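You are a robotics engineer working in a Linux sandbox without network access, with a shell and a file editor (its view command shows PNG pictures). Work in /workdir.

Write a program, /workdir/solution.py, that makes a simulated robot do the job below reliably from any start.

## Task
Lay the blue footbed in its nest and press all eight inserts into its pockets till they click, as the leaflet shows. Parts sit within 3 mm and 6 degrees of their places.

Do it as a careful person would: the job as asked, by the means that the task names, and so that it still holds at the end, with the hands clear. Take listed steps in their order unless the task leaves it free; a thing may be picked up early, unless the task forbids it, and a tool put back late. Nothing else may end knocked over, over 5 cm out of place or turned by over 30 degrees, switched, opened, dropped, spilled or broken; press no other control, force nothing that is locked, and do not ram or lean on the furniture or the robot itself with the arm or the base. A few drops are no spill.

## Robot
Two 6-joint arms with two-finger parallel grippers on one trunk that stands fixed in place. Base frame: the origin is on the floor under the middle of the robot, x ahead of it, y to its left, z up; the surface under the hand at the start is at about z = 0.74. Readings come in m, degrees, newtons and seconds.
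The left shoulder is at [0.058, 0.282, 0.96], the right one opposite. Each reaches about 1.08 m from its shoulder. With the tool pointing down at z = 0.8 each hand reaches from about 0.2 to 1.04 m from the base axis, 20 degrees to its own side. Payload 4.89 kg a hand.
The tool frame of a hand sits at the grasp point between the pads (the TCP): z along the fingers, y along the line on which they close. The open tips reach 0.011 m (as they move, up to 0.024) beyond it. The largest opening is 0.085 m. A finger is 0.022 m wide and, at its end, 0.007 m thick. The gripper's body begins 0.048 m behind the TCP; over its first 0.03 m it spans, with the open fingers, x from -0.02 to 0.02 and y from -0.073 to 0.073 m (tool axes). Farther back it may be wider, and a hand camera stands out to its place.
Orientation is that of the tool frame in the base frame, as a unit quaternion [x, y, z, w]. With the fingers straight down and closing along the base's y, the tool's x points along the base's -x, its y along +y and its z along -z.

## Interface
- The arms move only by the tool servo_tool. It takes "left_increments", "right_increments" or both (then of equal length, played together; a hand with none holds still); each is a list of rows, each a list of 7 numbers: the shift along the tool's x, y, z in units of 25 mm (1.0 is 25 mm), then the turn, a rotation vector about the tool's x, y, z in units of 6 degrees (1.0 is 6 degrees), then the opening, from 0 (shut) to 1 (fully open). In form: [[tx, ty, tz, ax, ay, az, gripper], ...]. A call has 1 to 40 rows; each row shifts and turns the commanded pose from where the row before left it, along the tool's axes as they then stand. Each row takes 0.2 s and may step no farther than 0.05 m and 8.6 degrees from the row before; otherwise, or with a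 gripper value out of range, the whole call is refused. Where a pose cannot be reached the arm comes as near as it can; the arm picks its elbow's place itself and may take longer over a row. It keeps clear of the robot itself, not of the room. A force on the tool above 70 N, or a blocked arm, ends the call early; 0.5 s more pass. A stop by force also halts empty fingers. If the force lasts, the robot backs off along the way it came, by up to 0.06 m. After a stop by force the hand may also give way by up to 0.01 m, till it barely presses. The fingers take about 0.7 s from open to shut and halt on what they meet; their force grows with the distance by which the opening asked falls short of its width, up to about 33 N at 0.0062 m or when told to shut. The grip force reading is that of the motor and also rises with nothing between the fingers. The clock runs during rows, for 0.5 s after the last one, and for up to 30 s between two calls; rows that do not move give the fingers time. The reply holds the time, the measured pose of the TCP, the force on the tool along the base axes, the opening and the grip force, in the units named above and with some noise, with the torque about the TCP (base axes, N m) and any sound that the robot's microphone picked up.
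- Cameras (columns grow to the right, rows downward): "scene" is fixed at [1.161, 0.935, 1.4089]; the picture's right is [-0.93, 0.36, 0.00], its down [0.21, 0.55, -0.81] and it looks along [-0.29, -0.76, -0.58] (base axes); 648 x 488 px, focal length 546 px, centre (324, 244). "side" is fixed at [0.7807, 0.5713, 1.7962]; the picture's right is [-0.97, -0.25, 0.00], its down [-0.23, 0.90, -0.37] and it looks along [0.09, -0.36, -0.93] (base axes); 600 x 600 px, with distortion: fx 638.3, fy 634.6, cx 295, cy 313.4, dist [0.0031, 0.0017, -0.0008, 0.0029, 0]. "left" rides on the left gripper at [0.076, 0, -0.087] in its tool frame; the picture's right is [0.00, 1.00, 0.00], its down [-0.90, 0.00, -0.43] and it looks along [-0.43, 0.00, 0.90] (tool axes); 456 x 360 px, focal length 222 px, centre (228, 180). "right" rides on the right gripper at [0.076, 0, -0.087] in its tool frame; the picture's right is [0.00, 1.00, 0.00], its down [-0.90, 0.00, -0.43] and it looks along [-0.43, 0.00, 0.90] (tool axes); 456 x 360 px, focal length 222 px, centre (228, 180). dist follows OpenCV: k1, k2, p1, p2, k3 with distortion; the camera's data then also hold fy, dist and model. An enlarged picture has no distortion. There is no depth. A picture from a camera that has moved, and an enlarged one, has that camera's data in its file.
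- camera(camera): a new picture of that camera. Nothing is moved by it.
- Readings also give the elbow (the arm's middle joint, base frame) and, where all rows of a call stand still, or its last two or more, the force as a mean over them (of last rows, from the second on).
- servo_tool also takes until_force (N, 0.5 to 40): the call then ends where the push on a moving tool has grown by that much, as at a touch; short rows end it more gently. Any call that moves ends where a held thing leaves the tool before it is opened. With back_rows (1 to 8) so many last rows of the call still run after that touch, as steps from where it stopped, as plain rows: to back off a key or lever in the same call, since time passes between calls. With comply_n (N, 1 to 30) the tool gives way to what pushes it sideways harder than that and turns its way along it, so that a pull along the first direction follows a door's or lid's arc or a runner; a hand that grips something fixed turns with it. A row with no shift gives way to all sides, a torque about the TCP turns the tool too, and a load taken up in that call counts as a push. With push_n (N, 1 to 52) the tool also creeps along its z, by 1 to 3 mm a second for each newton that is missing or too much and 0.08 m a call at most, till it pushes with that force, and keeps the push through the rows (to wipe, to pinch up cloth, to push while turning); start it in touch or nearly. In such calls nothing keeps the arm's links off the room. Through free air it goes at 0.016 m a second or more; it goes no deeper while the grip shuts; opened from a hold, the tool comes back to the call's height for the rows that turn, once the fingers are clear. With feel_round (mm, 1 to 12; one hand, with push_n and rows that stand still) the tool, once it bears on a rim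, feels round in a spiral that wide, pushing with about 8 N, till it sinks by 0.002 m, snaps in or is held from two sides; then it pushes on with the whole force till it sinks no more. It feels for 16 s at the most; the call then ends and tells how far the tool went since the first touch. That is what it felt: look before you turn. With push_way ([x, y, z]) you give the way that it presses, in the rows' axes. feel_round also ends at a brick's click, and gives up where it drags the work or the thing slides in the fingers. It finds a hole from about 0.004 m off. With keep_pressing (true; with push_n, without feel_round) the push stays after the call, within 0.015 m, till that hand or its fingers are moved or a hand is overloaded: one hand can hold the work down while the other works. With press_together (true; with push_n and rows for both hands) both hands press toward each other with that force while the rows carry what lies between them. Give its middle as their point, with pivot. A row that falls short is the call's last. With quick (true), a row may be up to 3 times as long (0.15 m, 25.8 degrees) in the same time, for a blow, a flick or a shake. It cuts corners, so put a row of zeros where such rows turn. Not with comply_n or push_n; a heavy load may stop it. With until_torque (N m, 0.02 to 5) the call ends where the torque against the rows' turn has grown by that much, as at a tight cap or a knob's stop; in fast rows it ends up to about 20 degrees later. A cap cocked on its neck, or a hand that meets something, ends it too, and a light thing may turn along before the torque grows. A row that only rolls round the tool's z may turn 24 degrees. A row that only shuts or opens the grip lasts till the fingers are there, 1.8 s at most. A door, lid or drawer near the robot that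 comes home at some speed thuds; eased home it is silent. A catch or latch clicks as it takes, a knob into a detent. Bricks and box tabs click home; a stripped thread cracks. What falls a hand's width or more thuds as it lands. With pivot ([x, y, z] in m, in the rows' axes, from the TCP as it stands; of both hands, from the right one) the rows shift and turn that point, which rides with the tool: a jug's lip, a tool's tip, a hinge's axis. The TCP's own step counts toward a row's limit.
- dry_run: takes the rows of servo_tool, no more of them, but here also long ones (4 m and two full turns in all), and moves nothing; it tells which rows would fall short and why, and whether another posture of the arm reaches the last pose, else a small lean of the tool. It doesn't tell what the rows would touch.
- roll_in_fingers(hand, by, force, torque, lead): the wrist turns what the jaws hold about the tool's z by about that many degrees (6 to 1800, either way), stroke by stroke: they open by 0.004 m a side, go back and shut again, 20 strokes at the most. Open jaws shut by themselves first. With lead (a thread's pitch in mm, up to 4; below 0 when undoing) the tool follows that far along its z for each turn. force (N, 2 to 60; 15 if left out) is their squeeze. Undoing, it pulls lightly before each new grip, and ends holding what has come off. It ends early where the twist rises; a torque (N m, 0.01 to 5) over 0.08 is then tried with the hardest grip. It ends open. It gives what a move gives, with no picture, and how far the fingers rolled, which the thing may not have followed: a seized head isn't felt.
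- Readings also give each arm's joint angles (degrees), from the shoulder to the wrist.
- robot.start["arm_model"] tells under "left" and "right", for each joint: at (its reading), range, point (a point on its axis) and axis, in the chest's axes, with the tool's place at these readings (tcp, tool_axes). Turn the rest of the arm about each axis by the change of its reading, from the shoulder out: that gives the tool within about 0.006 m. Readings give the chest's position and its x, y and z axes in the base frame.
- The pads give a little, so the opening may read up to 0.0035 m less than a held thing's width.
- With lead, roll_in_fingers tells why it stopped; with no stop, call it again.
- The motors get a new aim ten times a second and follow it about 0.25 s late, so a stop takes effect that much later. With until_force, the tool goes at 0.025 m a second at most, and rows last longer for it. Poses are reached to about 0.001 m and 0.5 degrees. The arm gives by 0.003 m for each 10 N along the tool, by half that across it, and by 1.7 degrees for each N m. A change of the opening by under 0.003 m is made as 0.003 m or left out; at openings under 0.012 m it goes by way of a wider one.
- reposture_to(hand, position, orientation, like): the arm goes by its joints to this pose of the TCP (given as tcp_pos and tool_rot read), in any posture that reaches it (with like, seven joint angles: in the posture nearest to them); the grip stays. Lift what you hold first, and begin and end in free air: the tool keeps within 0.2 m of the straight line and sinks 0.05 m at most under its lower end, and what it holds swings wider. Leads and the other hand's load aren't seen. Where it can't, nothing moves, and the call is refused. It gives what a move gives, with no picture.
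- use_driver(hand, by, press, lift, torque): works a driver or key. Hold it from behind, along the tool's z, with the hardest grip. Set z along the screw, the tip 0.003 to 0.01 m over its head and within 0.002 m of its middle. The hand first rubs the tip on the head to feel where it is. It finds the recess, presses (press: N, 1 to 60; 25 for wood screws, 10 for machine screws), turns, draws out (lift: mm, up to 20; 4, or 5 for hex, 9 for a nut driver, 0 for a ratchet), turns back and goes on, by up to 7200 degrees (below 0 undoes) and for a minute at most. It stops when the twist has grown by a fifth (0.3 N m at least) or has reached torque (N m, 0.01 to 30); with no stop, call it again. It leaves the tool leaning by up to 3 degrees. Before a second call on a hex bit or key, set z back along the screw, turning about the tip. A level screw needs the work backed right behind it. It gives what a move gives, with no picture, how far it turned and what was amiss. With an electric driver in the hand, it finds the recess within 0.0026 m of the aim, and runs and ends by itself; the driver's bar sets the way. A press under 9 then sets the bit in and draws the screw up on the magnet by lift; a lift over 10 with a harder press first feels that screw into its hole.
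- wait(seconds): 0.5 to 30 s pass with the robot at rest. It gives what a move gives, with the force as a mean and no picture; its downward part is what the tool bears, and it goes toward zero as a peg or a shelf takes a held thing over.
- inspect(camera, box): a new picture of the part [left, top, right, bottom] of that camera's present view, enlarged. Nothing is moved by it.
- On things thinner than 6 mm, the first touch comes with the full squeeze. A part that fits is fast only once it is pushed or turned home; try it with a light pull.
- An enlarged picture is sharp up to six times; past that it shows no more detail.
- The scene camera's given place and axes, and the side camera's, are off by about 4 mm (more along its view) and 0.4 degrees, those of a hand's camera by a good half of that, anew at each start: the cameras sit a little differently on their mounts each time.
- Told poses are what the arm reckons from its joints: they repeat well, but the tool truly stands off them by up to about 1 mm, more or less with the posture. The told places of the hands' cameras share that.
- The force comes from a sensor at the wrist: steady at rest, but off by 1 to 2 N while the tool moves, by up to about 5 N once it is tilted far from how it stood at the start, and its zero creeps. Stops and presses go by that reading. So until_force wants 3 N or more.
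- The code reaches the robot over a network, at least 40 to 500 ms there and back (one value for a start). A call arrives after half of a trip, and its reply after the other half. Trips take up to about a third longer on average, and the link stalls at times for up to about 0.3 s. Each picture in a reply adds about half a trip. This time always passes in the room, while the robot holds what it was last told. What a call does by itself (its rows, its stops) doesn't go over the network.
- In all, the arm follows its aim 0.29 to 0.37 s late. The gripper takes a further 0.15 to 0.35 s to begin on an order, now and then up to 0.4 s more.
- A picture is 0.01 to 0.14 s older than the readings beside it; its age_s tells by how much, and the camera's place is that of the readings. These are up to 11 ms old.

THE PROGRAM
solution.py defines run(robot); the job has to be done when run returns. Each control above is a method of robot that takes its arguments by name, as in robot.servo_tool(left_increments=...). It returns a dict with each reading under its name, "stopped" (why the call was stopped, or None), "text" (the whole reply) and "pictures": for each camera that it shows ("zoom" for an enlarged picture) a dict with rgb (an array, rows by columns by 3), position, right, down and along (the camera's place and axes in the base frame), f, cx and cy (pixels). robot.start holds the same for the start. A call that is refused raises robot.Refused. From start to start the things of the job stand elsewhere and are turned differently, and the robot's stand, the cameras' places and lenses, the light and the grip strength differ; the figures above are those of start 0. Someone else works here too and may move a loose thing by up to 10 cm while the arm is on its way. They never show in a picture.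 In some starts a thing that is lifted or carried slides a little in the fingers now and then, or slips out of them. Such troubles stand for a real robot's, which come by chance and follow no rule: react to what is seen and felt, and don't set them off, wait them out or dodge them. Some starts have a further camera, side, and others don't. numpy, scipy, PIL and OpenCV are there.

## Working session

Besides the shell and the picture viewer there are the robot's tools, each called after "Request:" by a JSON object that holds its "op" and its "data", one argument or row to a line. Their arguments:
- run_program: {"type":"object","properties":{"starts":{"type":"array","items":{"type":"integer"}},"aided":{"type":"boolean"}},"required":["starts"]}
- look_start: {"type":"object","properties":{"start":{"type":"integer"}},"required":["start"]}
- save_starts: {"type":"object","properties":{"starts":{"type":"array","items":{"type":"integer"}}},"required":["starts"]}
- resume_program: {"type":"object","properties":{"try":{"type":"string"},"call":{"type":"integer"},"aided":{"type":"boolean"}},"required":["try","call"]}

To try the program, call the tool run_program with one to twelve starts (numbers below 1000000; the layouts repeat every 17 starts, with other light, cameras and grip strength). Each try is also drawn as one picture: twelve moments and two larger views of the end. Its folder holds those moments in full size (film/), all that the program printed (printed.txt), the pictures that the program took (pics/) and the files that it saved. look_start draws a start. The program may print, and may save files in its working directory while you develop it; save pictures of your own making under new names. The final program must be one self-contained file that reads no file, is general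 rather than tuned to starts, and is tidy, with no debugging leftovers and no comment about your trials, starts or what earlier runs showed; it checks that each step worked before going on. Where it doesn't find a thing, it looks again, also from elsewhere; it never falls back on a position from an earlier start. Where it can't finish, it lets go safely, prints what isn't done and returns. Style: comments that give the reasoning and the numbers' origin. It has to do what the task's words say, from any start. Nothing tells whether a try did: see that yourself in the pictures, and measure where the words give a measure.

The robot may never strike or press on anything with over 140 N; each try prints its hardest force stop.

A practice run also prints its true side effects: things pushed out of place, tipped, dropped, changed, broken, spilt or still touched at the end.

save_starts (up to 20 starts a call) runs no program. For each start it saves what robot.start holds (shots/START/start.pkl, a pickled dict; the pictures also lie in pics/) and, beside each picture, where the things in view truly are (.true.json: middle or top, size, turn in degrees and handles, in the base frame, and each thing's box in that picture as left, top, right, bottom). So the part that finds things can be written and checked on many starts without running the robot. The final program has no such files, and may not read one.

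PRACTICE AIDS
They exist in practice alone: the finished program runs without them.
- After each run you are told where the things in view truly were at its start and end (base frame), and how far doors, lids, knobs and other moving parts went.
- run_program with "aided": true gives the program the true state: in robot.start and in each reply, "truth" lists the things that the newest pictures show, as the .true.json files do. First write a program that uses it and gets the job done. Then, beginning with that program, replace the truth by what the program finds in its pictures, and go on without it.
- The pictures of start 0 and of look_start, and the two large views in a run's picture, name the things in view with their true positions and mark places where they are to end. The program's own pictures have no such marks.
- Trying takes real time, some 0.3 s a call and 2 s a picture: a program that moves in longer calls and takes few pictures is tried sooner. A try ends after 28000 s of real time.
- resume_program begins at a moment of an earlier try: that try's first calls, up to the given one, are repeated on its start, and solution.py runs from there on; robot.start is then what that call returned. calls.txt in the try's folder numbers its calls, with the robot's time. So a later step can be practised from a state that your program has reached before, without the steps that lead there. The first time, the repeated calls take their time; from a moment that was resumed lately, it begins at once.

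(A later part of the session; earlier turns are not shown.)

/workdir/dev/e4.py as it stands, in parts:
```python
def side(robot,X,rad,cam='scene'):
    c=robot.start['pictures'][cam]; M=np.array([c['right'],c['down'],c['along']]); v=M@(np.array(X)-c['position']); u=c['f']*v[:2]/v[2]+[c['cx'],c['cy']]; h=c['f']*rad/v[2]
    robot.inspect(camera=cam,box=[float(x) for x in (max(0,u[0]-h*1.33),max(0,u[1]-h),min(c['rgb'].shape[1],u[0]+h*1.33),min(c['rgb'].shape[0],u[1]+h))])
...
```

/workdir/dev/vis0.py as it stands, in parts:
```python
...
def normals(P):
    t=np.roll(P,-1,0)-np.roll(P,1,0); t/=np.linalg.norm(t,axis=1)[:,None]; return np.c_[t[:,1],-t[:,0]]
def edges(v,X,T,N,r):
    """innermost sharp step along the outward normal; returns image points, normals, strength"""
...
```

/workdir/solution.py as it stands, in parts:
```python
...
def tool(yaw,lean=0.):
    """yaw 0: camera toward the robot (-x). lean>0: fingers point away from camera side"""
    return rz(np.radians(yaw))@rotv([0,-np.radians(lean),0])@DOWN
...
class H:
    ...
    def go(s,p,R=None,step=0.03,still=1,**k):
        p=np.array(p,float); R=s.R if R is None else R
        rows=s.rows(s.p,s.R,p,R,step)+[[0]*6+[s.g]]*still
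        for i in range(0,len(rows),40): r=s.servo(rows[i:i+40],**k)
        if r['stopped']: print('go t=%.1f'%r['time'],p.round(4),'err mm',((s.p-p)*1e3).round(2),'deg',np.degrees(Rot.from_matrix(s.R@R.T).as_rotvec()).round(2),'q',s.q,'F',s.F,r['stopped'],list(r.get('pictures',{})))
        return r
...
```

View /tmp/a.png

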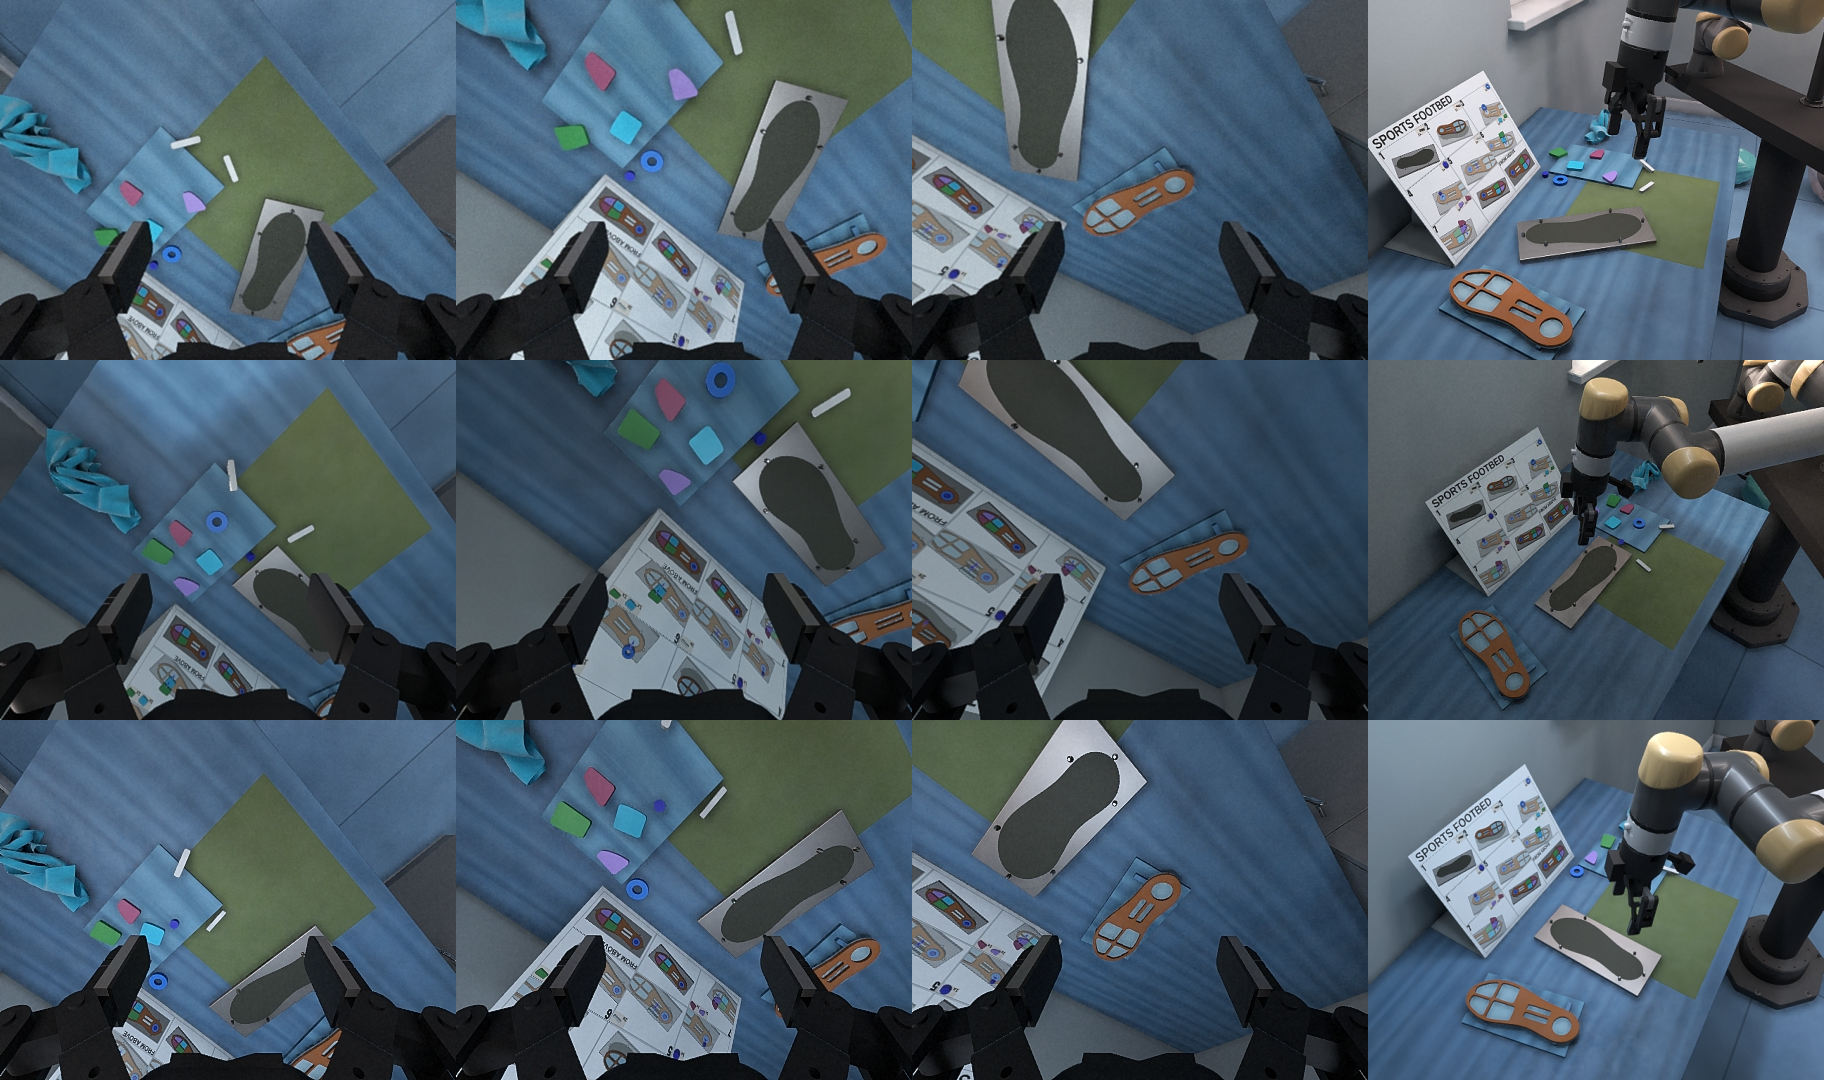

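```bash
cd /workdir; cat dev/e2.py; cut -c1-170 runs/004_start0/printed.txt | head -70
```

```text
def run(robot):
    h=H(robot); r=H(robot,'right')
    r.go([0.45,-0.45,1.05])
    T=np.array([0.85,0.25,0.85])
    h.go(T,tool(0))
    def show(t): print(t,((h.p-T)*1e3).round(1),h.last['left_tool_rot'],h.q,h.last['time'])
    Z=[0]*6+[1]
    for i in range(4): h.servo([Z]); show('still')
    for i in range(3): h.take(robot.wait(seconds=0.5)); show('wait')
    for i in range(6): h.servo([[-0.2/25,0,0,0,0,0,1]]); show('x+0.2')
    for i in range(6): h.servo([[0.2/25,0,0,0,0,0,1]]); show('x-0.2')
    for i in range(6): h.servo([[0,0.2/25,0,0,0,0,1]]); show('y+0.2')
    for i in range(6): h.servo([[0,-0.2/25,0,0,0,0,1]]); show('y-0.2')
    for i in range(6): h.servo([[0,0,0.5/25,0,0,0,1]]); show('z-0.5')
    for i in range(3): h.servo([[0,0,-1/25,0,0,0,1]]+[Z]*5); show('z+1 still')
    for i in range(3): h.servo([[-1/25,0,0,0,0,0,1]]+[Z]*5); show('x+1 still')
    for i in range(3): h.servo([[1/25,0,0,0,0,0,1]]+[Z]*5); show('x-1 still')
    for i in range(3):
        h.servo([[0,0,-1,0,0,0,1]]*2); show('z+50')
        h.servo([[0,0,1,0,0,0,1]]*2); show('z-50')
        h.take(robot.wait(seconds=0.5)); show('wait')
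    for i in range(4): h.servo([[0,0,0,0,0,0.3/6,1]]); show('rz .3')
    for w in (0.07,0.05,0.048,0.046,0.03,0.02,0.012,0.01,0.005,0.0):
        h.grip(w,1); print(h.last['time'])
go t=3.1 [ 0.45 -0.45  1.05] err mm [-0.3 -0.5 -0.3] deg [0.11 0.   0.  ] q [-24.6, -16.0, 0.0, 117.3, 101.3, 89.9, -24.6] F [0.2 0.4 0.1] None []
go t=6.4 [0.85 0.25 0.85] err mm [-0.3  0.1 -0.8] deg [-0.11  0.   -0.11] q [2.6, 50.8, 0.0, 59.7, 110.6, 89.9, 2.5] F [-0.1  0.  -0.1] None []
still [-0.5  0.2 -0.7] [0.001, 1.0, -0.001, 0.001] [2.6, 50.7, 0.0, 59.8, 110.6, 89.9, 2.5] 7.3
still [-0.5  0.2 -0.7] [0.001, 1.0, -0.001, 0.001] [2.6, 50.7, 0.0, 59.8, 110.6, 89.9, 2.5] 8.2
still [-0.5  0.2 -0.7] [0.001, 1.0, -0.001, 0.001] [2.6, 50.7, 0.0, 59.8, 110.6, 89.9, 2.5] 9.0
still [-0.5  0.2 -0.7] [0.001, 1.0, -0.001, 0.001] [2.6, 50.7, 0.0, 59.8, 110.6, 89.9, 2.5] 9.9
wait [-0.5  0.2 -0.7] [0.001, 1.0, -0.001, 0.001] [2.6, 50.7, 0.0, 59.8, 110.6, 89.9, 2.5] 11.0
wait [-0.5  0.2 -0.7] [0.001, 1.0, -0.001, 0.001] [2.6, 50.7, 0.0, 59.8, 110.6, 89.9, 2.5] 12.0
wait [-0.5  0.2 -0.7] [0.001, 1.0, -0.001, 0.001] [2.6, 50.7, 0.0, 59.8, 110.6, 89.9, 2.5] 13.1
x+0.2 [ 0.6  0.7 -0.8] [0.001, 1.0, -0.001, 0.0] [2.5, 50.9, 0.0, 59.5, 110.5, 89.9, 2.4] 13.9
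x+0.2 [ 0.5  0.5 -0.6] [0.001, 1.0, -0.001, 0.001] [2.5, 50.9, 0.0, 59.6, 110.5, 89.9, 2.5] 14.8
x+0.2 [ 0.5  0.5 -0.6] [0.001, 1.0, -0.001, 0.001] [2.5, 50.9, 0.0, 59.6, 110.5, 89.9, 2.4] 15.7
x+0.2 [ 0.5  0.5 -0.6] [0.001, 1.0, -0.001, 0.001] [2.5, 50.9, 0.0, 59.6, 110.5, 89.9, 2.5] 16.6
x+0.2 [ 0.5  0.5 -0.6] [0.001, 1.0, -0.001, 0.001] [2.5, 50.9, 0.0, 59.6, 110.5, 89.9, 2.4] 17.5
x+0.2 [ 1.1  0.1 -0.8] [0.001, 1.0, -0.001, 0.0] [2.6, 51.0, 0.0, 59.3, 110.4, 89.9, 2.5] 18.4
x-0.2 [ 1.2  0.2 -0.6] [0.001, 1.0, -0.001, 0.001] [2.6, 51.0, 0.0, 59.3, 110.4, 89.9, 2.5] 19.2
x-0.2 [ 1.2  0.2 -0.7] [0.001, 1.0, -0.001, 0.001] [2.6, 51.0, 0.0, 59.3, 110.4, 89.9, 2.5] 20.1
x-0.2 [ 0.4  0.7 -0.5] [0.001, 1.0, -0.001, 0.001] [2.5, 50.8, 0.0, 59.6, 110.5, 89.9, 2.4] 21.0
x-0.2 [ 0.3  0.6 -0.4] [0.001, 1.0, -0.001, 0.001] [2.5, 50.8, 0.0, 59.6, 110.5, 89.9, 2.4] 21.9
x-0.2 [ 0.3  0.6 -0.5] [0.001, 1.0, -0.001, 0.001] [2.5, 50.8, 0.0, 59.6, 110.5, 89.9, 2.4] 22.8
x-0.2 [ 0.3  0.6 -0.5] [0.001, 1.0, -0.001, 0.001] [2.5, 50.8, 0.0, 59.6, 110.5, 89.9, 2.4] 23.6
y+0.2 [ 0.3  0.6 -0.4] [0.001, 1.0, -0.001, 0.001] [2.5, 50.8, 0.0, 59.6, 110.5, 89.9, 2.4] 24.5
y+0.2 [ 0.3  0.6 -0.5] [0.001, 1.0, -0.001, 0.001] [2.5, 50.8, 0.0, 59.6, 110.5, 89.9, 2.4] 25.4
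y+0.2 [ 0.3  0.6 -0.5] [0.001, 1.0, -0.001, 0.001] [2.5, 50.8, 0.0, 59.6, 110.5, 89.9, 2.4] 26.3
y+0.2 [ 0.3  0.6 -0.5] [0.001, 1.0, -0.001, 0.001] [2.5, 50.8, 0.0, 59.6, 110.5, 89.9, 2.4] 27.2
y+0.2 [ 0.   1.6 -0.6] [0.001, 1.0, -0.001, 0.001] [2.5, 50.7, 0.0, 59.8, 110.6, 89.9, 2.4] 28.0
y+0.2 [ 0.   1.4 -0.8] [0.001, 1.0, -0.001, 0.001] [2.5, 50.7, 0.0, 59.8, 110.6, 89.9, 2.4] 28.9
y-0.2 [ 0.   1.4 -0.7] [0.001, 1.0, -0.001, 0.001] [2.5, 50.7, 0.0, 59.8, 110.6, 89.9, 2.4] 29.8
y-0.2 [ 0.   1.4 -0.7] [0.001, 1.0, -0.001, 0.001] [2.5, 50.7, 0.0, 59.8, 110.6, 89.9, 2.4] 30.7
y-0.2 [ 0.   1.4 -0.7] [0.001, 1.0, -0.001, 0.001] [2.5, 50.7, 0.0, 59.8, 110.6, 89.9, 2.4] 31.6
y-0.2 [-0.6  0.5 -0.6] [0.001, 1.0, -0.001, 0.0] [2.5, 50.7, 0.0, 59.9, 110.6, 89.9, 2.4] 32.5
y-0.2 [-0.6  0.4 -0.5] [0.001, 1.0, -0.001, 0.001] [2.5, 50.7, 0.0, 59.9, 110.6, 89.9, 2.4] 33.3
y-0.2 [-0.6  0.4 -0.5] [0.001, 1.0, -0.001, 0.001] [2.5, 50.7, 0.0, 59.9, 110.6, 89.9, 2.4] 34.2
z-0.5 [-0.6  0.4 -0.5] [0.001, 1.0, -0.001, 0.001] [2.5, 50.7, 0.0, 59.9, 110.6, 89.9, 2.4] 35.1
z-0.5 [ 0.5  0.2 -1.6] [0.001, 1.0, -0.001, 0.0] [2.6, 50.9, 0.0, 59.6, 110.6, 89.9, 2.5] 36.0
z-0.5 [ 0.5  0.3 -1.5] [0.001, 1.0, -0.001, 0.001] [2.6, 50.9, 0.0, 59.6, 110.6, 89.9, 2.5] 36.9
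z-0.5 [ 0.4  0.4 -2.6] [0.001, 1.0, -0.001, 0.001] [2.6, 51.0, 0.0, 59.7, 110.7, 89.9, 2.5] 37.7
z-0.5 [ 0.4  0.4 -2.6] [0.001, 1.0, -0.001, 0.001] [2.6, 51.0, 0.0, 59.7, 110.7, 89.9, 2.5] 38.6
z-0.5 [ 0.6  0.  -3.6] [0.001, 1.0, -0.001, 0.001] [2.6, 51.0, 0.0, 59.7, 110.8, 89.9, 2.5] 39.5
z+1 still [ 0.5  0.  -2.6] [0.001, 1.0, -0.001, 0.001] [2.6, 51.0, 0.0, 59.7, 110.7, 89.9, 2.5] 41.4
z+1 still [-0.5  0.7 -1.7] [0.001, 1.0, -0.001, 0.001] [2.5, 50.8, 0.0, 59.9, 110.7, 89.9, 2.4] 43.3
z+1 still [-0.3  0.4 -0.4] [0.001, 1.0, -0.001, 0.001] [2.5, 50.7, 0.0, 59.8, 110.6, 89.9, 2.4] 45.1
x+1 still [ 0.4 -0.1 -0.4] [0.001, 1.0, -0.001, 0.001] [2.6, 50.9, 0.0, 59.6, 110.5, 89.9, 2.5] 47.0
x+1 still [ 1.7  0.8 -0.6] [0.001, 1.0, -0.001, 0.001] [2.5, 51.0, 0.0, 59.2, 110.3, 89.9, 2.4] 48.9
x+1 still [ 2.8  0.1 -0.7] [0.001, 1.0, -0.001, 0.001] [2.5, 51.2, 0.0, 58.9, 110.2, 89.9, 2.5] 50.8
x-1 still [ 1.8  0.8 -0.7] [0.001, 1.0, -0.001, 0.001] [2.5, 51.0, 0.0, 59.2, 110.3, 89.9, 2.4] 52.7
x-1 still [ 1.8  0.8 -0.7] [0.001, 1.0, -0.001, 0.001] [2.5, 51.0, 0.0, 59.2, 110.3, 89.9, 2.4] 54.5
x-1 still [ 0.5  0.2 -0.6] [0.001, 1.0, -0.001, 0.001] [2.6, 50.9, 0.0, 59.6, 110.5, 89.9, 2.5] 56.4
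z+50 [ 0.   0.1 49.2] [0.001, 1.0, -0.001, 0.001] [2.6, 48.4, 0.0, 56.6, 105.0, 89.9, 2.5] 57.5
z-50 [ 0.2  0.1 -0.2] [0.001, 1.0, -0.001, 0.001] [2.6, 50.8, 0.0, 59.6, 110.5, 89.9, 2.5] 58.7
wait [ 0.1  0.1 -0.3] [0.001, 1.0, -0.001, 0.001] [2.6, 50.8, 0.0, 59.7, 110.5, 89.9, 2.5] 59.7
z+50 [-0.1  0.2 49.8] [0.001, 1.0, -0.001, 0.001] [2.6, 48.3, 0.0, 56.6, 105.0, 89.9, 2.5] 60.8
z-50 [ 0.3  0.  -0.1] [0.001, 1.0, -0.001, 0.0] [2.6, 50.9, 0.0, 59.5, 110.4, 89.9, 2.5] 61.9
wait [ 0.2  0.1 -0.2] [0.001, 1.0, -0.001, 0.001] [2.6, 50.8, 0.0, 59.6, 110.5, 89.9, 2.5] 62.9
z+50 [ 0.3  0.1 49.9] [0.001, 1.0, -0.001, 0.001] [2.6, 48.4, 0.0, 56.4, 104.9, 89.9, 2.5] 64.0
z-50 [-0.2  0.3 -0.1] [0.001, 1.0, -0.001, 0.001] [2.6, 50.8, 0.0, 59.7, 110.5, 89.9, 2.5] 65.1
wait [-0.3  0.3 -0.4] [0.001, 1.0, -0.001, 0.001] [2.6, 50.8, 0.0, 59.8, 110.6, 89.9, 2.5] 66.2
rz .3 [-0.3  0.3 -0.5] [0.001, 1.0, -0.001, 0.001] [2.6, 50.8, 0.0, 59.8, 110.6, 89.9, 2.5] 67.0
rz .3 [-0.3  0.2 -0.5] [0.005, 1.0, -0.001, 0.001] [2.6, 50.8, 0.0, 59.8, 110.6, 89.9, 2.0] 67.9
rz .3 [-0.3  0.3 -0.5] [0.005, 1.0, -0.001, 0.001] [2.6, 50.8, 0.0, 59.8, 110.6, 89.9, 2.0] 68.8
rz .3 [-0.3  0.2 -0.5] [0.01, 1.0, -0.001, 0.001] [2.6, 50.8, 0.0, 59.8, 110.6, 89.9, 1.5] 69.7
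grip 0.07 0.0706 0.1 [ 0.  -0.1  0.3] None
71.0
grip 0.05 0.0503 0.1 [ 0.2 -0.1  0.2] None
72.5
grip 0.048 0.0472 0.0 [ 0.1 -0.2  0.1] None
74.0
grip 0.046 0.0472 0.1 [ 0.2 -0.1  0.2] None
74.8
grip 0.03 0.0304 0.0 [ 0.3 -0.1  0. ] None
```

```bash
mkdir -p /workdir/src && cd /workdir && cat > src/10_geometry.py <<'E'

# ---------------------------------------------------------------------------------- geometry
MM = 0.001
UP = np.array([0.0, 0.0, 1.0])


def turn(vector):
    """Rotation matrix of a rotation vector in degrees."""
    return Rotation.from_rotvec(np.radians(vector)).as_matrix()


def turn_vector(matrix):
    """Rotation vector, in degrees, of a rotation matrix."""
    return np.degrees(Rotation.from_matrix(matrix).as_rotvec())


def heading(vector):
    return np.degrees(np.arctan2(vector[1], vector[0]))


def direction(degrees):
    return np.array([np.cos(np.radians(degrees)), np.sin(np.radians(degrees)), 0.0])


def wrap(degrees):
    return (degrees + 180) % 360 - 180


def lift(points, z=0.0):
    """Plane points as points in space."""
    return np.column_stack([points, np.full(len(points), z)])


class Pose:
    """A rigid placement; `@` chains it with another one or carries points along."""

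    def __init__(self, t=(0, 0, 0), R=np.eye(3)):
        self.t, self.R = np.array(t, float), np.array(R, float)

    @classmethod
    def flat(cls, t, yaw):
        return cls(t, turn(yaw * UP))

    def __matmul__(self, other):
        if isinstance(other, Pose):
            return Pose(self @ other.t, self.R @ other.R)
        return np.asarray(other) @ self.R.T + self.t

    def inverse(self):
        return Pose(-self.t @ self.R, self.R.T)

    def shifted(self, shift):
        return Pose(self.t + shift, self.R)

    def raised(self, height):
        return self.shifted(height * UP)

    def at_height(self, z):
        return self.raised(z - self.t[2])

    def offset_from(self, other):
        """Shift (m) and turn (degrees), in base axes, that lead from `other` to this pose."""
        return self.t - other.t, turn_vector(self.R @ other.R.T)

    def toward(self, other, share):
        shift, spin = other.offset_from(self)
        return Pose(self.t + share * shift, turn(share * spin) @ self.R)

    @property
    def yaw(self):
        return heading(self.R[:, 0])

    @property
    def tilt(self):
        """Degrees by which the z axis is off the vertical, whether it points up or down."""
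        return np.degrees(np.arccos(min(1.0, abs(self.R[2, 2]))))


def resample(polygon, step):
    """Evenly spaced points round a closed polygon, counter-clockwise."""
    if cv2.contourArea(np.float32(polygon), True) < 0:
        polygon = polygon[::-1]
    closed = np.vstack([polygon, polygon[:1]])
    way = np.r_[0, np.cumsum(np.linalg.norm(np.diff(closed, axis=0), axis=1))]
    at = np.linspace(0, way[-1], int(round(way[-1] / step)), endpoint=False)
    return np.column_stack([np.interp(at, way, closed[:, i]) for i in (0, 1)])


def outward(outline):
    """Outward normals of a counter-clockwise outline."""
    along = np.roll(outline, -1, 0) - np.roll(outline, 1, 0)
    along /= np.linalg.norm(along, axis=1, keepdims=True)
    return np.column_stack([along[:, 1], -along[:, 0]])


def traced(text, step=MM):
    """An outline from corner points written as "x,y x,y ..." in millimetres."""
    return resample(MM * np.array([pair.split(",") for pair in text.split()], float), step)


def circle(diameter):
    angles = np.linspace(0, 2 * np.pi, 96, endpoint=False)
    return diameter / 2 * np.column_stack([np.cos(angles), np.sin(angles)])


def rectangle(length, width, step=MM):
    return resample(np.array([[-1, -1], [1, -1], [1, 1], [-1, 1]]) * [length / 2, width / 2], step)


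class Edges:
    """Points on the sharp edges of a face, with normals that point away from the face."""

    def __init__(self, points, normals):
        self.points, self.normals = points, normals

    @classmethod
    def of(cls, outline, holes=()):
        loops = [(outline, 1)] + [(hole, -1) for hole in holes]
        return cls(lift(np.vstack([loop for loop, _ in loops])),
                   lift(np.vstack([sign * outward(loop) for loop, sign in loops])))
E
cat > src/00_head.py <<'E'
"""Lay the blue footbed in its nest and press the eight inserts into its pockets."""
import itertools

import cv2
import numpy as np
from scipy.optimize import least_squares
from scipy.spatial.transform import Rotation
E
cat > src/20_parts.py <<'E'


# ------------------------------------------------------------------------------------- parts
# Outlines were traced in enlarged hand-camera pictures. A thing's frame has its origin in the
# middle of its top face, z up and x toward the toe.
SOLE = traced("""
    137.2,1.3 137.1,7.1 136.5,11.0 135.4,14.8 133.1,20.3 131.1,23.7 128.8,26.9 126.1,29.8
    121.6,33.7 116.6,37.0 111.2,39.8 103.6,43.0 95.9,45.8 88.0,48.0 82.0,49.2 75.9,50.0
    69.8,50.3 61.6,50.0 51.4,48.8 43.3,47.3 17.1,41.7 3.0,39.1 -7.2,37.7 -17.5,37.0 -27.7,37.1
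    -37.9,38.2 -44.0,39.1 -72.3,44.2 -82.5,45.5 -86.6,45.8 -90.7,45.8 -98.9,45.3 -102.9,44.8
    -108.7,43.3 -112.5,41.8 -116.1,40.0 -121.0,36.8 -125.5,32.9 -128.1,30.0 -130.5,27.0
    -133.4,22.0 -135.5,16.7 -135.9,14.9 -136.2,11.4 -136.0,6.1 -135.3,2.4 -134.7,0.7 -132.3,-4.5
    -129.0,-9.3 -125.0,-13.6 -120.3,-17.3 -115.1,-20.4 -109.5,-22.7 -103.6,-24.4 -97.6,-25.6
    -85.3,-27.0 -62.8,-28.6 -50.6,-30.3 -32.6,-34.2 3.2,-43.4 19.3,-47.1 27.4,-48.6 35.5,-49.8
    47.8,-50.8 56.1,-50.9 64.3,-50.4 72.4,-49.4 80.4,-47.8 88.3,-45.6 96.0,-42.9 103.4,-39.5
    108.7,-36.6 115.5,-32.1 120.3,-28.5 126.2,-23.0 130.2,-18.4 133.3,-13.5 135.7,-8.1
    136.7,-4.4 137.0,-2.5""", 2 * MM)
RIB = traced("""
    -27.9,2.4 -27.9,-2.4 -27.6,-3.7 -26.9,-4.9 -25.7,-5.7 -24.4,-5.95 24.4,-5.95 25.7,-5.7
    26.9,-4.9 27.6,-3.7 27.9,-2.4 27.9,2.4 27.6,3.7 26.9,4.9 25.7,5.7 24.4,5.95 -24.4,5.95
    -25.7,5.7 -26.9,4.9 -27.6,3.7""")
GREEN = traced("""
    26.0,18.6 24.9,19.9 24.2,20.3 23.4,20.7 22.6,20.9 21.8,20.9 18.5,20.8 16.1,20.6 5.6,19.2
    1.6,18.5 -21.4,13.1 -23.9,12.6 -24.6,12.4 -25.3,11.9 -25.9,11.4 -26.3,10.7 -26.6,9.9
    -26.8,8.3 -26.9,6.6 -26.9,-14.5 -26.7,-16.2 -26.4,-17.8 -26.1,-18.5 -25.6,-19.2 -25.0,-19.7
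    -24.4,-20.2 -23.6,-20.5 -22.9,-20.7 -21.2,-20.9 21.9,-20.9 23.5,-20.5 24.2,-20.2 24.8,-19.7
    25.9,-18.5 26.2,-17.9 26.7,-16.3 26.9,-14.7 26.9,16.3 26.7,17.1""")
YELLOW = traced("""
    -21.5,18.4 -22.0,17.7 -22.4,17.0 -22.6,16.2 -22.9,14.7 -22.9,-11.9 -22.7,-13.5 -22.3,-15.1
    -22.0,-15.9 -21.5,-16.6 -20.9,-17.1 -18.6,-18.1 -17.0,-18.6 -11.4,-19.3 -5.8,-19.7 6.3,-20.1
    18.4,-19.2 20.0,-18.7 20.7,-18.3 21.9,-17.2 22.3,-16.5 22.5,-15.7 22.9,-13.3 22.9,14.1
    22.7,15.7 22.3,17.2 21.9,17.9 20.8,19.0 20.1,19.4 19.4,19.7 17.8,20.0 17.0,20.1 -17.0,20.1
    -18.6,19.9 -19.4,19.8 -20.2,19.4 -20.9,19.0""")
PURPLE = traced("""
    -21.4,16.6 -21.8,15.9 -22.0,15.1 -22.2,13.5 -22.2,-12.9 -22.0,-14.5 -21.8,-15.3 -21.4,-16.0
    -20.3,-17.2 -19.6,-17.7 -18.8,-18.0 -18.0,-18.2 -16.4,-18.4 16.5,-18.4 18.1,-18.3 19.7,-17.8
    20.4,-17.4 21.4,-16.2 22.0,-14.7 22.3,-13.1 22.3,-3.2 21.9,-1.7 21.3,-0.2 20.9,0.5 20.4,1.1
    14.2,6.6 12.8,7.4 7.0,10.6 -12.2,17.7 -13.8,18.0 -17.9,18.4 -18.7,18.4 -19.5,18.2 -20.2,17.7""")
PINK = traced("""
    -21.7,-16.5 -20.7,-17.8 -20.2,-18.4 -19.6,-18.8 -18.8,-19.1 -18.0,-19.2 -16.4,-19.0
    -14.1,-18.4 -4.2,-14.6 0.9,-12.1 4.3,-10.0 13.7,-3.6 19.1,1.2 20.7,3.0 21.1,3.7 22.2,5.9
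    22.4,6.7 22.4,7.5 21.9,14.8 21.6,16.4 21.2,17.1 20.8,17.7 20.1,18.2 19.4,18.6 18.6,18.8
    17.0,19.1 -16.2,19.2 -17.9,19.0 -18.7,18.9 -20.2,18.2 -20.8,17.7 -21.8,16.4 -22.1,15.7
    -22.3,14.9 -22.4,13.3 -22.4,-13.4 -22.2,-15.0""")


class Part:
    """A prism: the outline of its top face and its thickness.

    `twins` are the turns about z, in degrees, that leave it the same; None if it is round.
    """

    def __init__(self, colour, outline, thick=9 * MM, holes=(), twins=(0,)):
        self.colour, self.outline, self.thick, self.twins = colour, outline, thick, twins
        self.holes = holes
        self.edges = Edges.of(outline, holes)
        self.radius = np.linalg.norm(outline, axis=1).max()
        self.corners = np.vstack([lift(outline[::2]), lift(outline[::2], -thick)])


class Slot:
    """An insert and the place of its middle in the footbed (mm)."""

    def __init__(self, name, part, x, y):
        self.name, self.part = name, part
        self.place = Pose([x * MM, y * MM, part.thick - POCKET_DEPTH])
        self.pocket = part.outline + PLAY * outward(part.outline) + self.place.t[:2]


POCKET_DEPTH = 6 * MM   # the blue layer; it lies on a 3 mm base
PLAY = 0.6 * MM         # between an insert and its pocket, on each side
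RING_PART = Part("orange", circle(40.8 * MM), holes=[circle(19.2 * MM)], twins=None)
PLUG_PART = Part("red", circle(18 * MM), thick=12 * MM, twins=None)
RIB_PART = Part("white", RIB, twins=(0, 180))
SLOTS = [  # in the order of the leaflet
    Slot("heel ring", RING_PART, -97.5, 10.0),
    Slot("heel plug", PLUG_PART, -97.5, 10.0),
    Slot("first arch rib", RIB_PART, -35.45, 11.34),
    Slot("second arch rib", RIB_PART, -35.45, -7.75),
    Slot("yellow ball cushion", Part("yellow", YELLOW), 49.75, -24.5),
    Slot("green ball cushion", Part("green", GREEN), 45.6, 22.4),
    Slot("pink toe cushion", Part("pink", PINK), 101.9, -20.65),
    Slot("purple toe cushion", Part("purple", PURPLE), 101.5, 21.0),
]
FOOTBED = Part("blue", SOLE * [1.004, 1.01],
               holes=[slot.pocket for slot in SLOTS if slot.part is not PLUG_PART])
E
cat > src/30_arm.py <<'E'


# --------------------------------------------------------------------------------------- arm
FULLY_OPEN = 0.085
PAD_HALF_WIDTH = 0.011
FINGER_THICK = 0.007


def tip_reach(opening):
    """How far the fingertips stand beyond the TCP: 11 mm when open, 24 mm when shut.

    The pads swing on 57.5 mm links that stand 37 mm out and 44 mm forward when fully open.
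    """
    out = 0.037 - (FULLY_OPEN - opening) / 2
    return 0.011 + np.sqrt(0.0575 ** 2 - out ** 2) - 0.044


def pointing_down(yaw, lean=0.0):
    """Tool axes with the camera behind and the fingers leaning ahead, as seen along `yaw`."""
    return turn(yaw * UP) @ turn([0, -lean, 0]) @ np.diag([-1.0, 1.0, -1.0])


def in_fingers(points, opening, margin):
    """Which points (tool frame) lie within `margin` of the fingers or their links."""
    x, y, back = abs(points[..., 0]), abs(points[..., 1]), tip_reach(opening) - points[..., 2]
    outer = opening / 2 + FINGER_THICK + 0.2 * np.maximum(back, 0)
    pads = ((x < PAD_HALF_WIDTH + margin) & (back > -margin)
            & (y > opening / 2 - margin) & (y < outer + margin))
    links = (x < 0.02 + margin) & (back > 0.036 - margin) & (y < 0.073 + margin)
    return pads | links


class Arm:
    """Turns poses in the base frame into servo rows, and keeps the newest readings."""

    def __init__(self, robot, side):
        self.robot, self.side = robot, side
        self.read(robot.start)
        self.aim = self.pose        # the commanded pose, which the rows build on
        self.jaws = FULLY_OPEN      # the commanded opening

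    def read(self, reply):
        def reading(name):
            return reply[f"{self.side}_{name}"]
        self.pose = Pose(reading("tcp_pos"), Rotation.from_quat(reading("tool_rot")).as_matrix())
        self.opening = reading("opening")
        self.force = np.array(reply.get(f"{self.side}_mean force", reading("wrist_force")))
        self.joints = reading("joint angles")
        self.stopped = reply.get("stopped")
        self.reply = reply

    def follow(self, poses, **guard):
        """One row to each of the poses. Returns whether all were run."""
        for first in range(0, len(poses), 40):
            rows = []
            for pose in poses[first:first + 40]:
                step = self.aim.inverse() @ pose
                row = [*step.t / 0.025, *turn_vector(step.R) / 6, self.jaws / FULLY_OPEN]
                rows.append([float(value) for value in row])
                self.aim = pose
            self.read(self.robot.servo_tool(**{f"{self.side}_increments": rows}, **guard))
            if self.stopped:
                self.aim = self.pose
                return False
        return True

    def line(self, goal, step=0.02, **guard):
        """Straight to the goal in rows of `step`, with a last row to settle in."""
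        shift, spin = goal.offset_from(self.aim)
        count = int(max(np.linalg.norm(shift) / step, np.linalg.norm(spin) / 7)) + 1
        poses = [self.aim.toward(goal, (i + 1) / count) for i in range(count)]
        return self.follow(poses + [goal], **guard)

    def set_jaws(self, opening):
        self.jaws = float(np.clip(opening, 0, FULLY_OPEN))
        self.follow([self.aim])

    def rest(self):
        """Stand still, so that the force is read as a mean."""
        self.follow([self.aim] * 2)
        return self.force
E
cat > src/40_vision.py <<'E'


# ------------------------------------------------------------------------------------ vision
class View:
    """A picture of the hand camera, with the state of the hand when it was taken."""

    def __init__(self, picture, tool, opening, mount):
        axes = np.array([picture[name] for name in ("right", "down", "along")]).T
        self.told = Pose(picture["position"], Rotation.from_matrix(axes).as_matrix())
        self.camera = self.told @ mount
        self.tool, self.opening = tool, opening
        self.f = picture["f"]
        self.centre = np.array([picture["cx"], picture["cy"]]) - 0.5  # pixel centres are whole
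        self.rgb = picture["rgb"]
        self.size = np.array(self.rgb.shape[1::-1])
        # The root evens out the contrast of edges in light and in shadow.
        self.tone = cv2.GaussianBlur(np.sqrt(self.rgb.astype(np.float32) + 8), (0, 0), 0.8)

    def project(self, points):
        seen = self.camera.inverse() @ points
        return self.f * seen[..., :2] / np.maximum(seen[..., 2:], MM) + self.centre

    def on_plane(self, pixels, z):
        """Where the rays through these pixels meet the height z."""
        rays = lift((np.asarray(pixels) - self.centre) / self.f, 1.0) @ self.camera.R.T
        return self.camera.t + rays * (z - self.camera.t[2]) / np.minimum(rays[:, 2:], -0.2)

    def pixel_size(self, point):
        return (self.camera.inverse() @ point)[2] / self.f

    def behind_fingers(self, points, margin):
        """Follows each ray through the slab in which the fingers move."""
        to_tool = self.tool.inverse()
        eye, points = to_tool @ self.camera.t, to_tool @ points
        hidden = np.zeros(points.shape[:-1], bool)
        for x in (0.02, PAD_HALF_WIDTH, 0.0, -PAD_HALF_WIDTH):
            share = (eye[0] - x) / np.maximum(eye[0] - points[..., :1], eye[0] - x)
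            hidden |= in_fingers(eye + share * (points - eye), self.opening, margin)
        return hidden

    def shows(self, points, margin, covers=()):
        """Which points are in the picture, and not behind the fingers or a convex cover."""
        pixels = self.project(points)
        shown = ((pixels > 5) & (pixels < self.size - 6)).all(-1)
        shown &= ~self.behind_fingers(points, margin)
        if len(covers):
            mask = np.zeros(self.size[::-1], np.uint8)
            for cover in covers:
                hull = cv2.convexHull(np.int32(np.clip(self.project(cover), -9999, 9999)))
                width = int(2 * margin / self.pixel_size(cover.mean(0)))
                cv2.fillConvexPoly(mask, hull, 1)
                cv2.polylines(mask, [hull], True, 1, int(np.clip(width, 1, 99)))
            column, row = np.int32(np.clip(pixels, 0, self.size - 1)).T
            shown &= mask[row, column] == 0
        return shown

    def find_edges(self, points, normals, up, reach):
        """Searches across each expected edge, from the face outward, for the first sharp step.

        The first one is the face's own edge; its side wall and shadow come farther out.
        Returns the pixels of the steps, the search directions, and where a step was found.
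        """
        pixels = self.project(points)
        along = self.project(points + 0.1 * MM * np.cross(up, normals)) - pixels
        along /= np.linalg.norm(along, axis=1, keepdims=True) + 1e-9
        across = along[:, ::-1] * [1, -1]
        away = self.project(points + 0.1 * MM * normals) - pixels
        across *= np.sign((away * across).sum(1, keepdims=True))
        span = int(np.clip(reach / self.pixel_size(points.mean(0)), 1, 40)) + 2
        steps = np.arange(-span, span + 0.1, 0.5)
        grid = np.float32(pixels[:, None, None] + steps[:, None, None] * across[:, None, None]
                          + np.arange(-2, 3)[:, None] * along[:, None, None])
        profile = cv2.remap(self.tone, grid.reshape(len(pixels), -1, 2), None, cv2.INTER_LINEAR,
                            borderMode=cv2.BORDER_REPLICATE)
        profile = profile.reshape(len(pixels), len(steps), 5, 3).mean(2)
        slope = np.linalg.norm(profile[:, 4:] - profile[:, :-4], axis=2)
        before, middle, after = slope[:, :-2], slope[:, 1:-1], slope[:, 2:]
        floor = 0.35 * np.maximum(slope.max(1, keepdims=True), 1)  # over grain and soft shadows
        peaks = (middle >= before) & (middle > after) & (middle > floor)
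        first = np.arange(len(pixels)), peaks.argmax(1)
        bend = np.minimum(before[first] - 2 * middle[first] + after[first], -1e-6)
        offset = steps[3:-3][first[1]] + 0.25 * (before[first] - after[first]) / bend
        found = peaks.any(1)
        return pixels + (offset * found)[:, None] * across, across, found


def fit(edges, prior, spread, views, reach=4 * MM, covers=(), start=None):
    """The pose that lays the edges on the steps in the views, and the share that then agrees.

    `spread` tells how far the pose may be from the prior: sideways and in height (m), in tilt
    and in yaw (degrees). The search narrows from `reach` to half a millimetre.
    """
    side, height, tilt, yaw = spread
    stiffness = 1 / np.array([side, side, height, *np.radians([tilt, tilt, yaw])]) ** 2
    pose, share = start or prior, 0.0
    for span in np.repeat(np.geomspace(reach, 0.5 * MM, 4), 2):
        sightings, expected = [], 0
        for view in views:
            points = pose @ edges.points
            shown = np.flatnonzero(view.shows(points, 0.6 * MM, covers))
            expected += len(shown)
            if len(shown):
                pixels, across, found = view.find_edges(
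                    points[shown], edges.normals[shown] @ pose.R.T, pose.R[:, 2], span)
                sightings.append((view, shown[found], pixels[found], across[found]))
        if expected < 15:
            return pose, 0.0
        for _ in range(3):
            shift, spin = pose.offset_from(prior)
            matrix, pull, agree = np.diag(stiffness), -stiffness * np.r_[shift, np.radians(spin)], 0
            for view, index, pixels, across in sightings:
                # A step and the camera span a plane in which the edge's point has to lie.
                level = (across * (pixels - view.centre)).sum(1) / view.f
                planes = np.column_stack([across, -level]) @ view.camera.R.T
                points = pose @ edges.points[index]
                miss = ((points - view.camera.t) * planes).sum(1)
                rates = np.hstack([planes, np.cross(points - pose.t, planes)])
                noise = max(0.25 * MM, 0.7 * view.pixel_size(pose.t))
                weight = 1 / (1 + (miss / max(span / 3, noise / 2)) ** 2) / noise ** 2
                matrix = matrix + rates.T @ (weight[:, None] * rates)
                pull = pull - rates.T @ (weight * miss)
                agree += np.exp(-0.5 * (miss / noise) ** 2).sum()
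            step = np.linalg.solve(matrix, pull)
            pose = Pose(pose.t + step[:3], turn(np.degrees(step[3:])) @ pose.R)
            share = agree / expected
    return pose, share


class Eye:
    """The camera on the working hand."""

    def __init__(self, arm):
        self.arm = arm
        self.mount = Pose()     # from where the camera is said to be to where it is
        first = self.as_view(arm.robot.start["pictures"][arm.side])
        self.in_tool = arm.pose.inverse() @ first.told
        self.lens = first.f, first.centre, first.size

    def as_view(self, picture):
        return View(picture, self.arm.pose, self.arm.opening, self.mount)

    def wide(self):
        return self.as_view(self.arm.robot.camera(camera=self.arm.side)["pictures"][self.arm.side])

    def close(self, point, radius):
        """An enlarged picture of a ball round the point."""
        f, centre, size = self.lens
        seen = (self.arm.pose @ self.in_tool @ self.mount).inverse() @ point
        half = size / 2 * np.clip(2 * f * radius / seen[2] / size[1], 1 / 6, 1)
        middle = np.clip(f * seen[:2] / seen[2] + centre, half, size - half)
        box = [float(value) for value in (*(middle - half), *(middle + half))]
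        return self.as_view(self.arm.robot.inspect(camera=self.arm.side, box=box)["pictures"]["zoom"])

    def calibrate(self, views, edges, pose):
        """Finds the mount from views of one level face, taken with the hand turned differently.

        The face's height is known by touch. The mount is said to be off by about 2.5 mm and
        0.25 degrees, which serves as the prior. Returns the face's pose and the median miss.
        """
        def arrange(x):
            mount = Pose(x[:3] * MM, turn(x[3:6]))
            for view in views:
                view.camera = view.told @ mount
            return mount, Pose.flat(pose.t + [x[6] * MM, x[7] * MM, 0], pose.yaw + x[8])

        def misses(x):
            face = arrange(x)[1]
            return np.concatenate(
                [((view.project(face @ edges.points[index]) - pixels) * across).sum(1)
                 * view.pixel_size(face.t) / MM for view, index, pixels, across in sightings]
                + [x[:3] / 2.5 * 0.3, x[3:6] / 0.25 * 0.3])

        x = np.zeros(9)
        for span in (8, 5, 3, 1.5, 1):
            face, sightings = arrange(x)[1], []
            points = face @ edges.points
            for view in views:
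                pixels, across, found = view.find_edges(points, edges.normals @ face.R.T, UP, span * MM)
                index = np.flatnonzero(found & view.shows(points, 3 * MM))
                sightings.append((view, index, pixels[index], across[index]))
            x = least_squares(misses, x, loss="cauchy", f_scale=span / 3).x
        self.mount, face = arrange(x)
        return face, np.median(abs(misses(x))) * MM
E
cat > dev/build.sh <<'E'
#!/bin/sh
# usage: build.sh [dev tail ...]
cd /workdir; cat src/[0-9]*.py > dev/sol.py; cat dev/sol.py "$@" > solution.py; python3 -m py_compile solution.py
E
chmod +x dev/build.sh
cat > dev/m1.py <<'E'

import pickle
LOG=[]
def run(robot):
    arm=Arm(robot,'left'); right=Arm(robot,'right'); eye=Eye(arm)
    right.line(Pose([0.36,-0.36,1.08],right.pose.R),0.04)
    T={t['name']:t for t in robot.start['truth']}
    def tp(n,z): return Pose.flat([*T[n]['centre'][:2],z],T[n]['yaw'])
    def show(tag):
        s,r=arm.pose.offset_from(arm.aim); print(tag,'t',arm.reply['time'],'p',(arm.pose.t*1e3).round(1),'err',(s*1e3).round(1),r.round(1),'F',arm.force,'op',arm.opening,arm.stopped,[l for l in arm.reply['text'].split('\n') if 'ound' in l or 'lick' in l])
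    def keep(v,tag): LOG.append((tag,v.__dict__|dict(tone=None))); return v
    nest=tp('footbed nest',0.7525)
    views=[]
    for yaw in (-80,0,80):
        R=pointing_down(yaw); arm.line(Pose(nest.t+direction(yaw)*0.05+0.10*UP,R),0.04); views.append(keep(eye.wide(),'cal'))
    arm.jaws=0
    top=Pose(nest.t+(tip_reach(0)+0.008)*UP,pointing_down(0)); arm.line(top,0.04); arm.rest(); show('above')
    arm.line(top.raised(-0.014),0.001,until_force=3); show('touch'); print(arm.reply['text'])
    p0=arm.pose; arm.rest(); show('rest'); arm.rest(); show('rest')
    for i in range(3): arm.line(arm.aim.raised(-0.00105)); arm.rest(); show('down')
    for i in range(5): arm.line(arm.aim.raised(0.00105)); arm.rest(); show('up')
    arm.line(top); show('top')
    for i in range(2):
        arm.line(top.raised(-0.014),0.002,until_force=3); show('touch'); arm.rest(); show('rest'); arm.line(top); show('top')
    nest,miss=eye.calibrate(views,Edges.of(SOLE),nest); print(nest.t,nest.yaw,miss,eye.mount.t*1e3,turn_vector(eye.mount.R))
    # footbed
    bed=tp('blue footbed',0.765); R=pointing_down(0,26)
    arm.jaws=0.03
    heel=bed@SLOTS[0].place.t
    arm.line(arm.aim.raised(0.03)); arm.line(Pose(heel+[-0.02,0.0,0.08],R),0.04); v=keep(eye.wide(),'bed')
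    bed,sh=fit(FOOTBED.edges,bed,(0.01,0.002,1,5),[v],3*MM); print('bed',bed.t,bed.yaw,bed.tilt,sh)
    corner=bed@[*SLOTS[0].place.t[:2],0]+[-0.004,0.0295,-0.005]
    g=Pose(corner-R[:,2]*tip_reach(0.017)-R[:,0]*0.011,R)
    arm.line(g.raised(0.02)); arm.line(g,0.004,until_force=4); show('at rim'); arm.set_jaws(0); show('shut')
    held=arm.pose.inverse()@bed
    arm.line(g.raised(0.02),0.005); show('lifted')
    v=keep(eye.wide(),'held'); b2,sh=fit(FOOTBED.edges,arm.pose@held,(0.003,0.002,3,5),[v],3*MM); print('held',(b2.t-(arm.pose@held).t)*1e3,b2.yaw,b2.tilt,sh)
    lay=Pose.flat([0.66,0.36,0.749],-48)@held.inverse()
    arm.line(lay.at_height(arm.aim.t[2]),0.02); arm.line(lay.raised(0.004),0.01); arm.line(lay.raised(-0.003),0.001,until_force=3); show('laid'); bed=arm.pose@held; print(bed.t)
    arm.set_jaws(0.03); arm.line(arm.aim.raised(0.05)); arm.jaws=0.085
    bed=Pose.flat([*bed.t[:2],0.749],bed.yaw)
    R=pointing_down(bed.yaw); arm.line(Pose(bed.t+[0,0,0.10],R),0.04); v=keep(eye.wide(),'bed2')
    bed,sh=fit(FOOTBED.edges,bed,(0.01,0.002,1,5),[v],3*MM); print('bed',bed.t,bed.yaw,bed.tilt,sh)
    g=bed@Pose([-0.02,0.0,-0.006+tip_reach(0.074)],pointing_down(-7))
    arm.line(g.raised(0.02)); arm.line(g,0.004,until_force=4); show('at waist'); arm.set_jaws(0); show('shut')
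    held=arm.pose.inverse()@bed
    arm.line(g.raised(0.035),0.006); show('lifted')
    v=keep(eye.wide(),'held2'); b2,sh=fit(FOOTBED.edges,arm.pose@held,(0.003,0.002,3,5),[v],3*MM); print('held',(b2.t-(arm.pose@held).t)*1e3,b2.yaw,b2.tilt,sh)
    held=arm.pose.inverse()@b2
    lay=nest.raised(0.009)@held.inverse()
    arm.line(lay.raised(0.02),0.02)
    v=keep(eye.wide(),'held3'); b2,sh=fit(FOOTBED.edges,arm.pose@held,(0.003,0.002,3,5),[v],3*MM); print('held',(b2.t-(arm.pose@held).t)*1e3,b2.yaw,b2.tilt,sh)
    held=arm.pose.inverse()@b2; lay=nest.raised(0.009)@held.inverse()
    arm.line(lay.raised(0.012)); arm.line(lay.raised(-0.003),0.0015,until_force=3); show('laid'); bed=arm.pose@held; print(bed.t)
    arm.set_jaws(0.085); arm.line(arm.aim.raised(0.06)); bed=nest.raised(0.009)
    vs=[]
    for x in (-0.09,-0.03,0.04,0.1):
        for yaw in (-70,30):
            c=bed@[x,0,0]; arm.line(Pose(c+direction(yaw)*0.06+0.075*UP,pointing_down(yaw)),0.04); vs.append(keep(eye.close(c,0.055),'inbed'))
    bed,sh=fit(FOOTBED.edges,bed,(0.01,0.002,1,5),vs,2*MM); print('bed',bed.t,bed.yaw,bed.tilt,sh,'nest',nest.t,nest.yaw)
    LOG.append(('state',dict(bed=(bed.t,bed.R),nest=(nest.t,nest.R),mount=(eye.mount.t,eye.mount.R))))
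    def plain(d): return {k:((v.t,v.R) if isinstance(v,Pose) else v) for k,v in d.items()}
    pickle.dump([(t,plain(d)) for t,d in LOG],open('log.pkl','wb'))
E
dev/build.sh dev/m1.py
```

```text
(no output)
```

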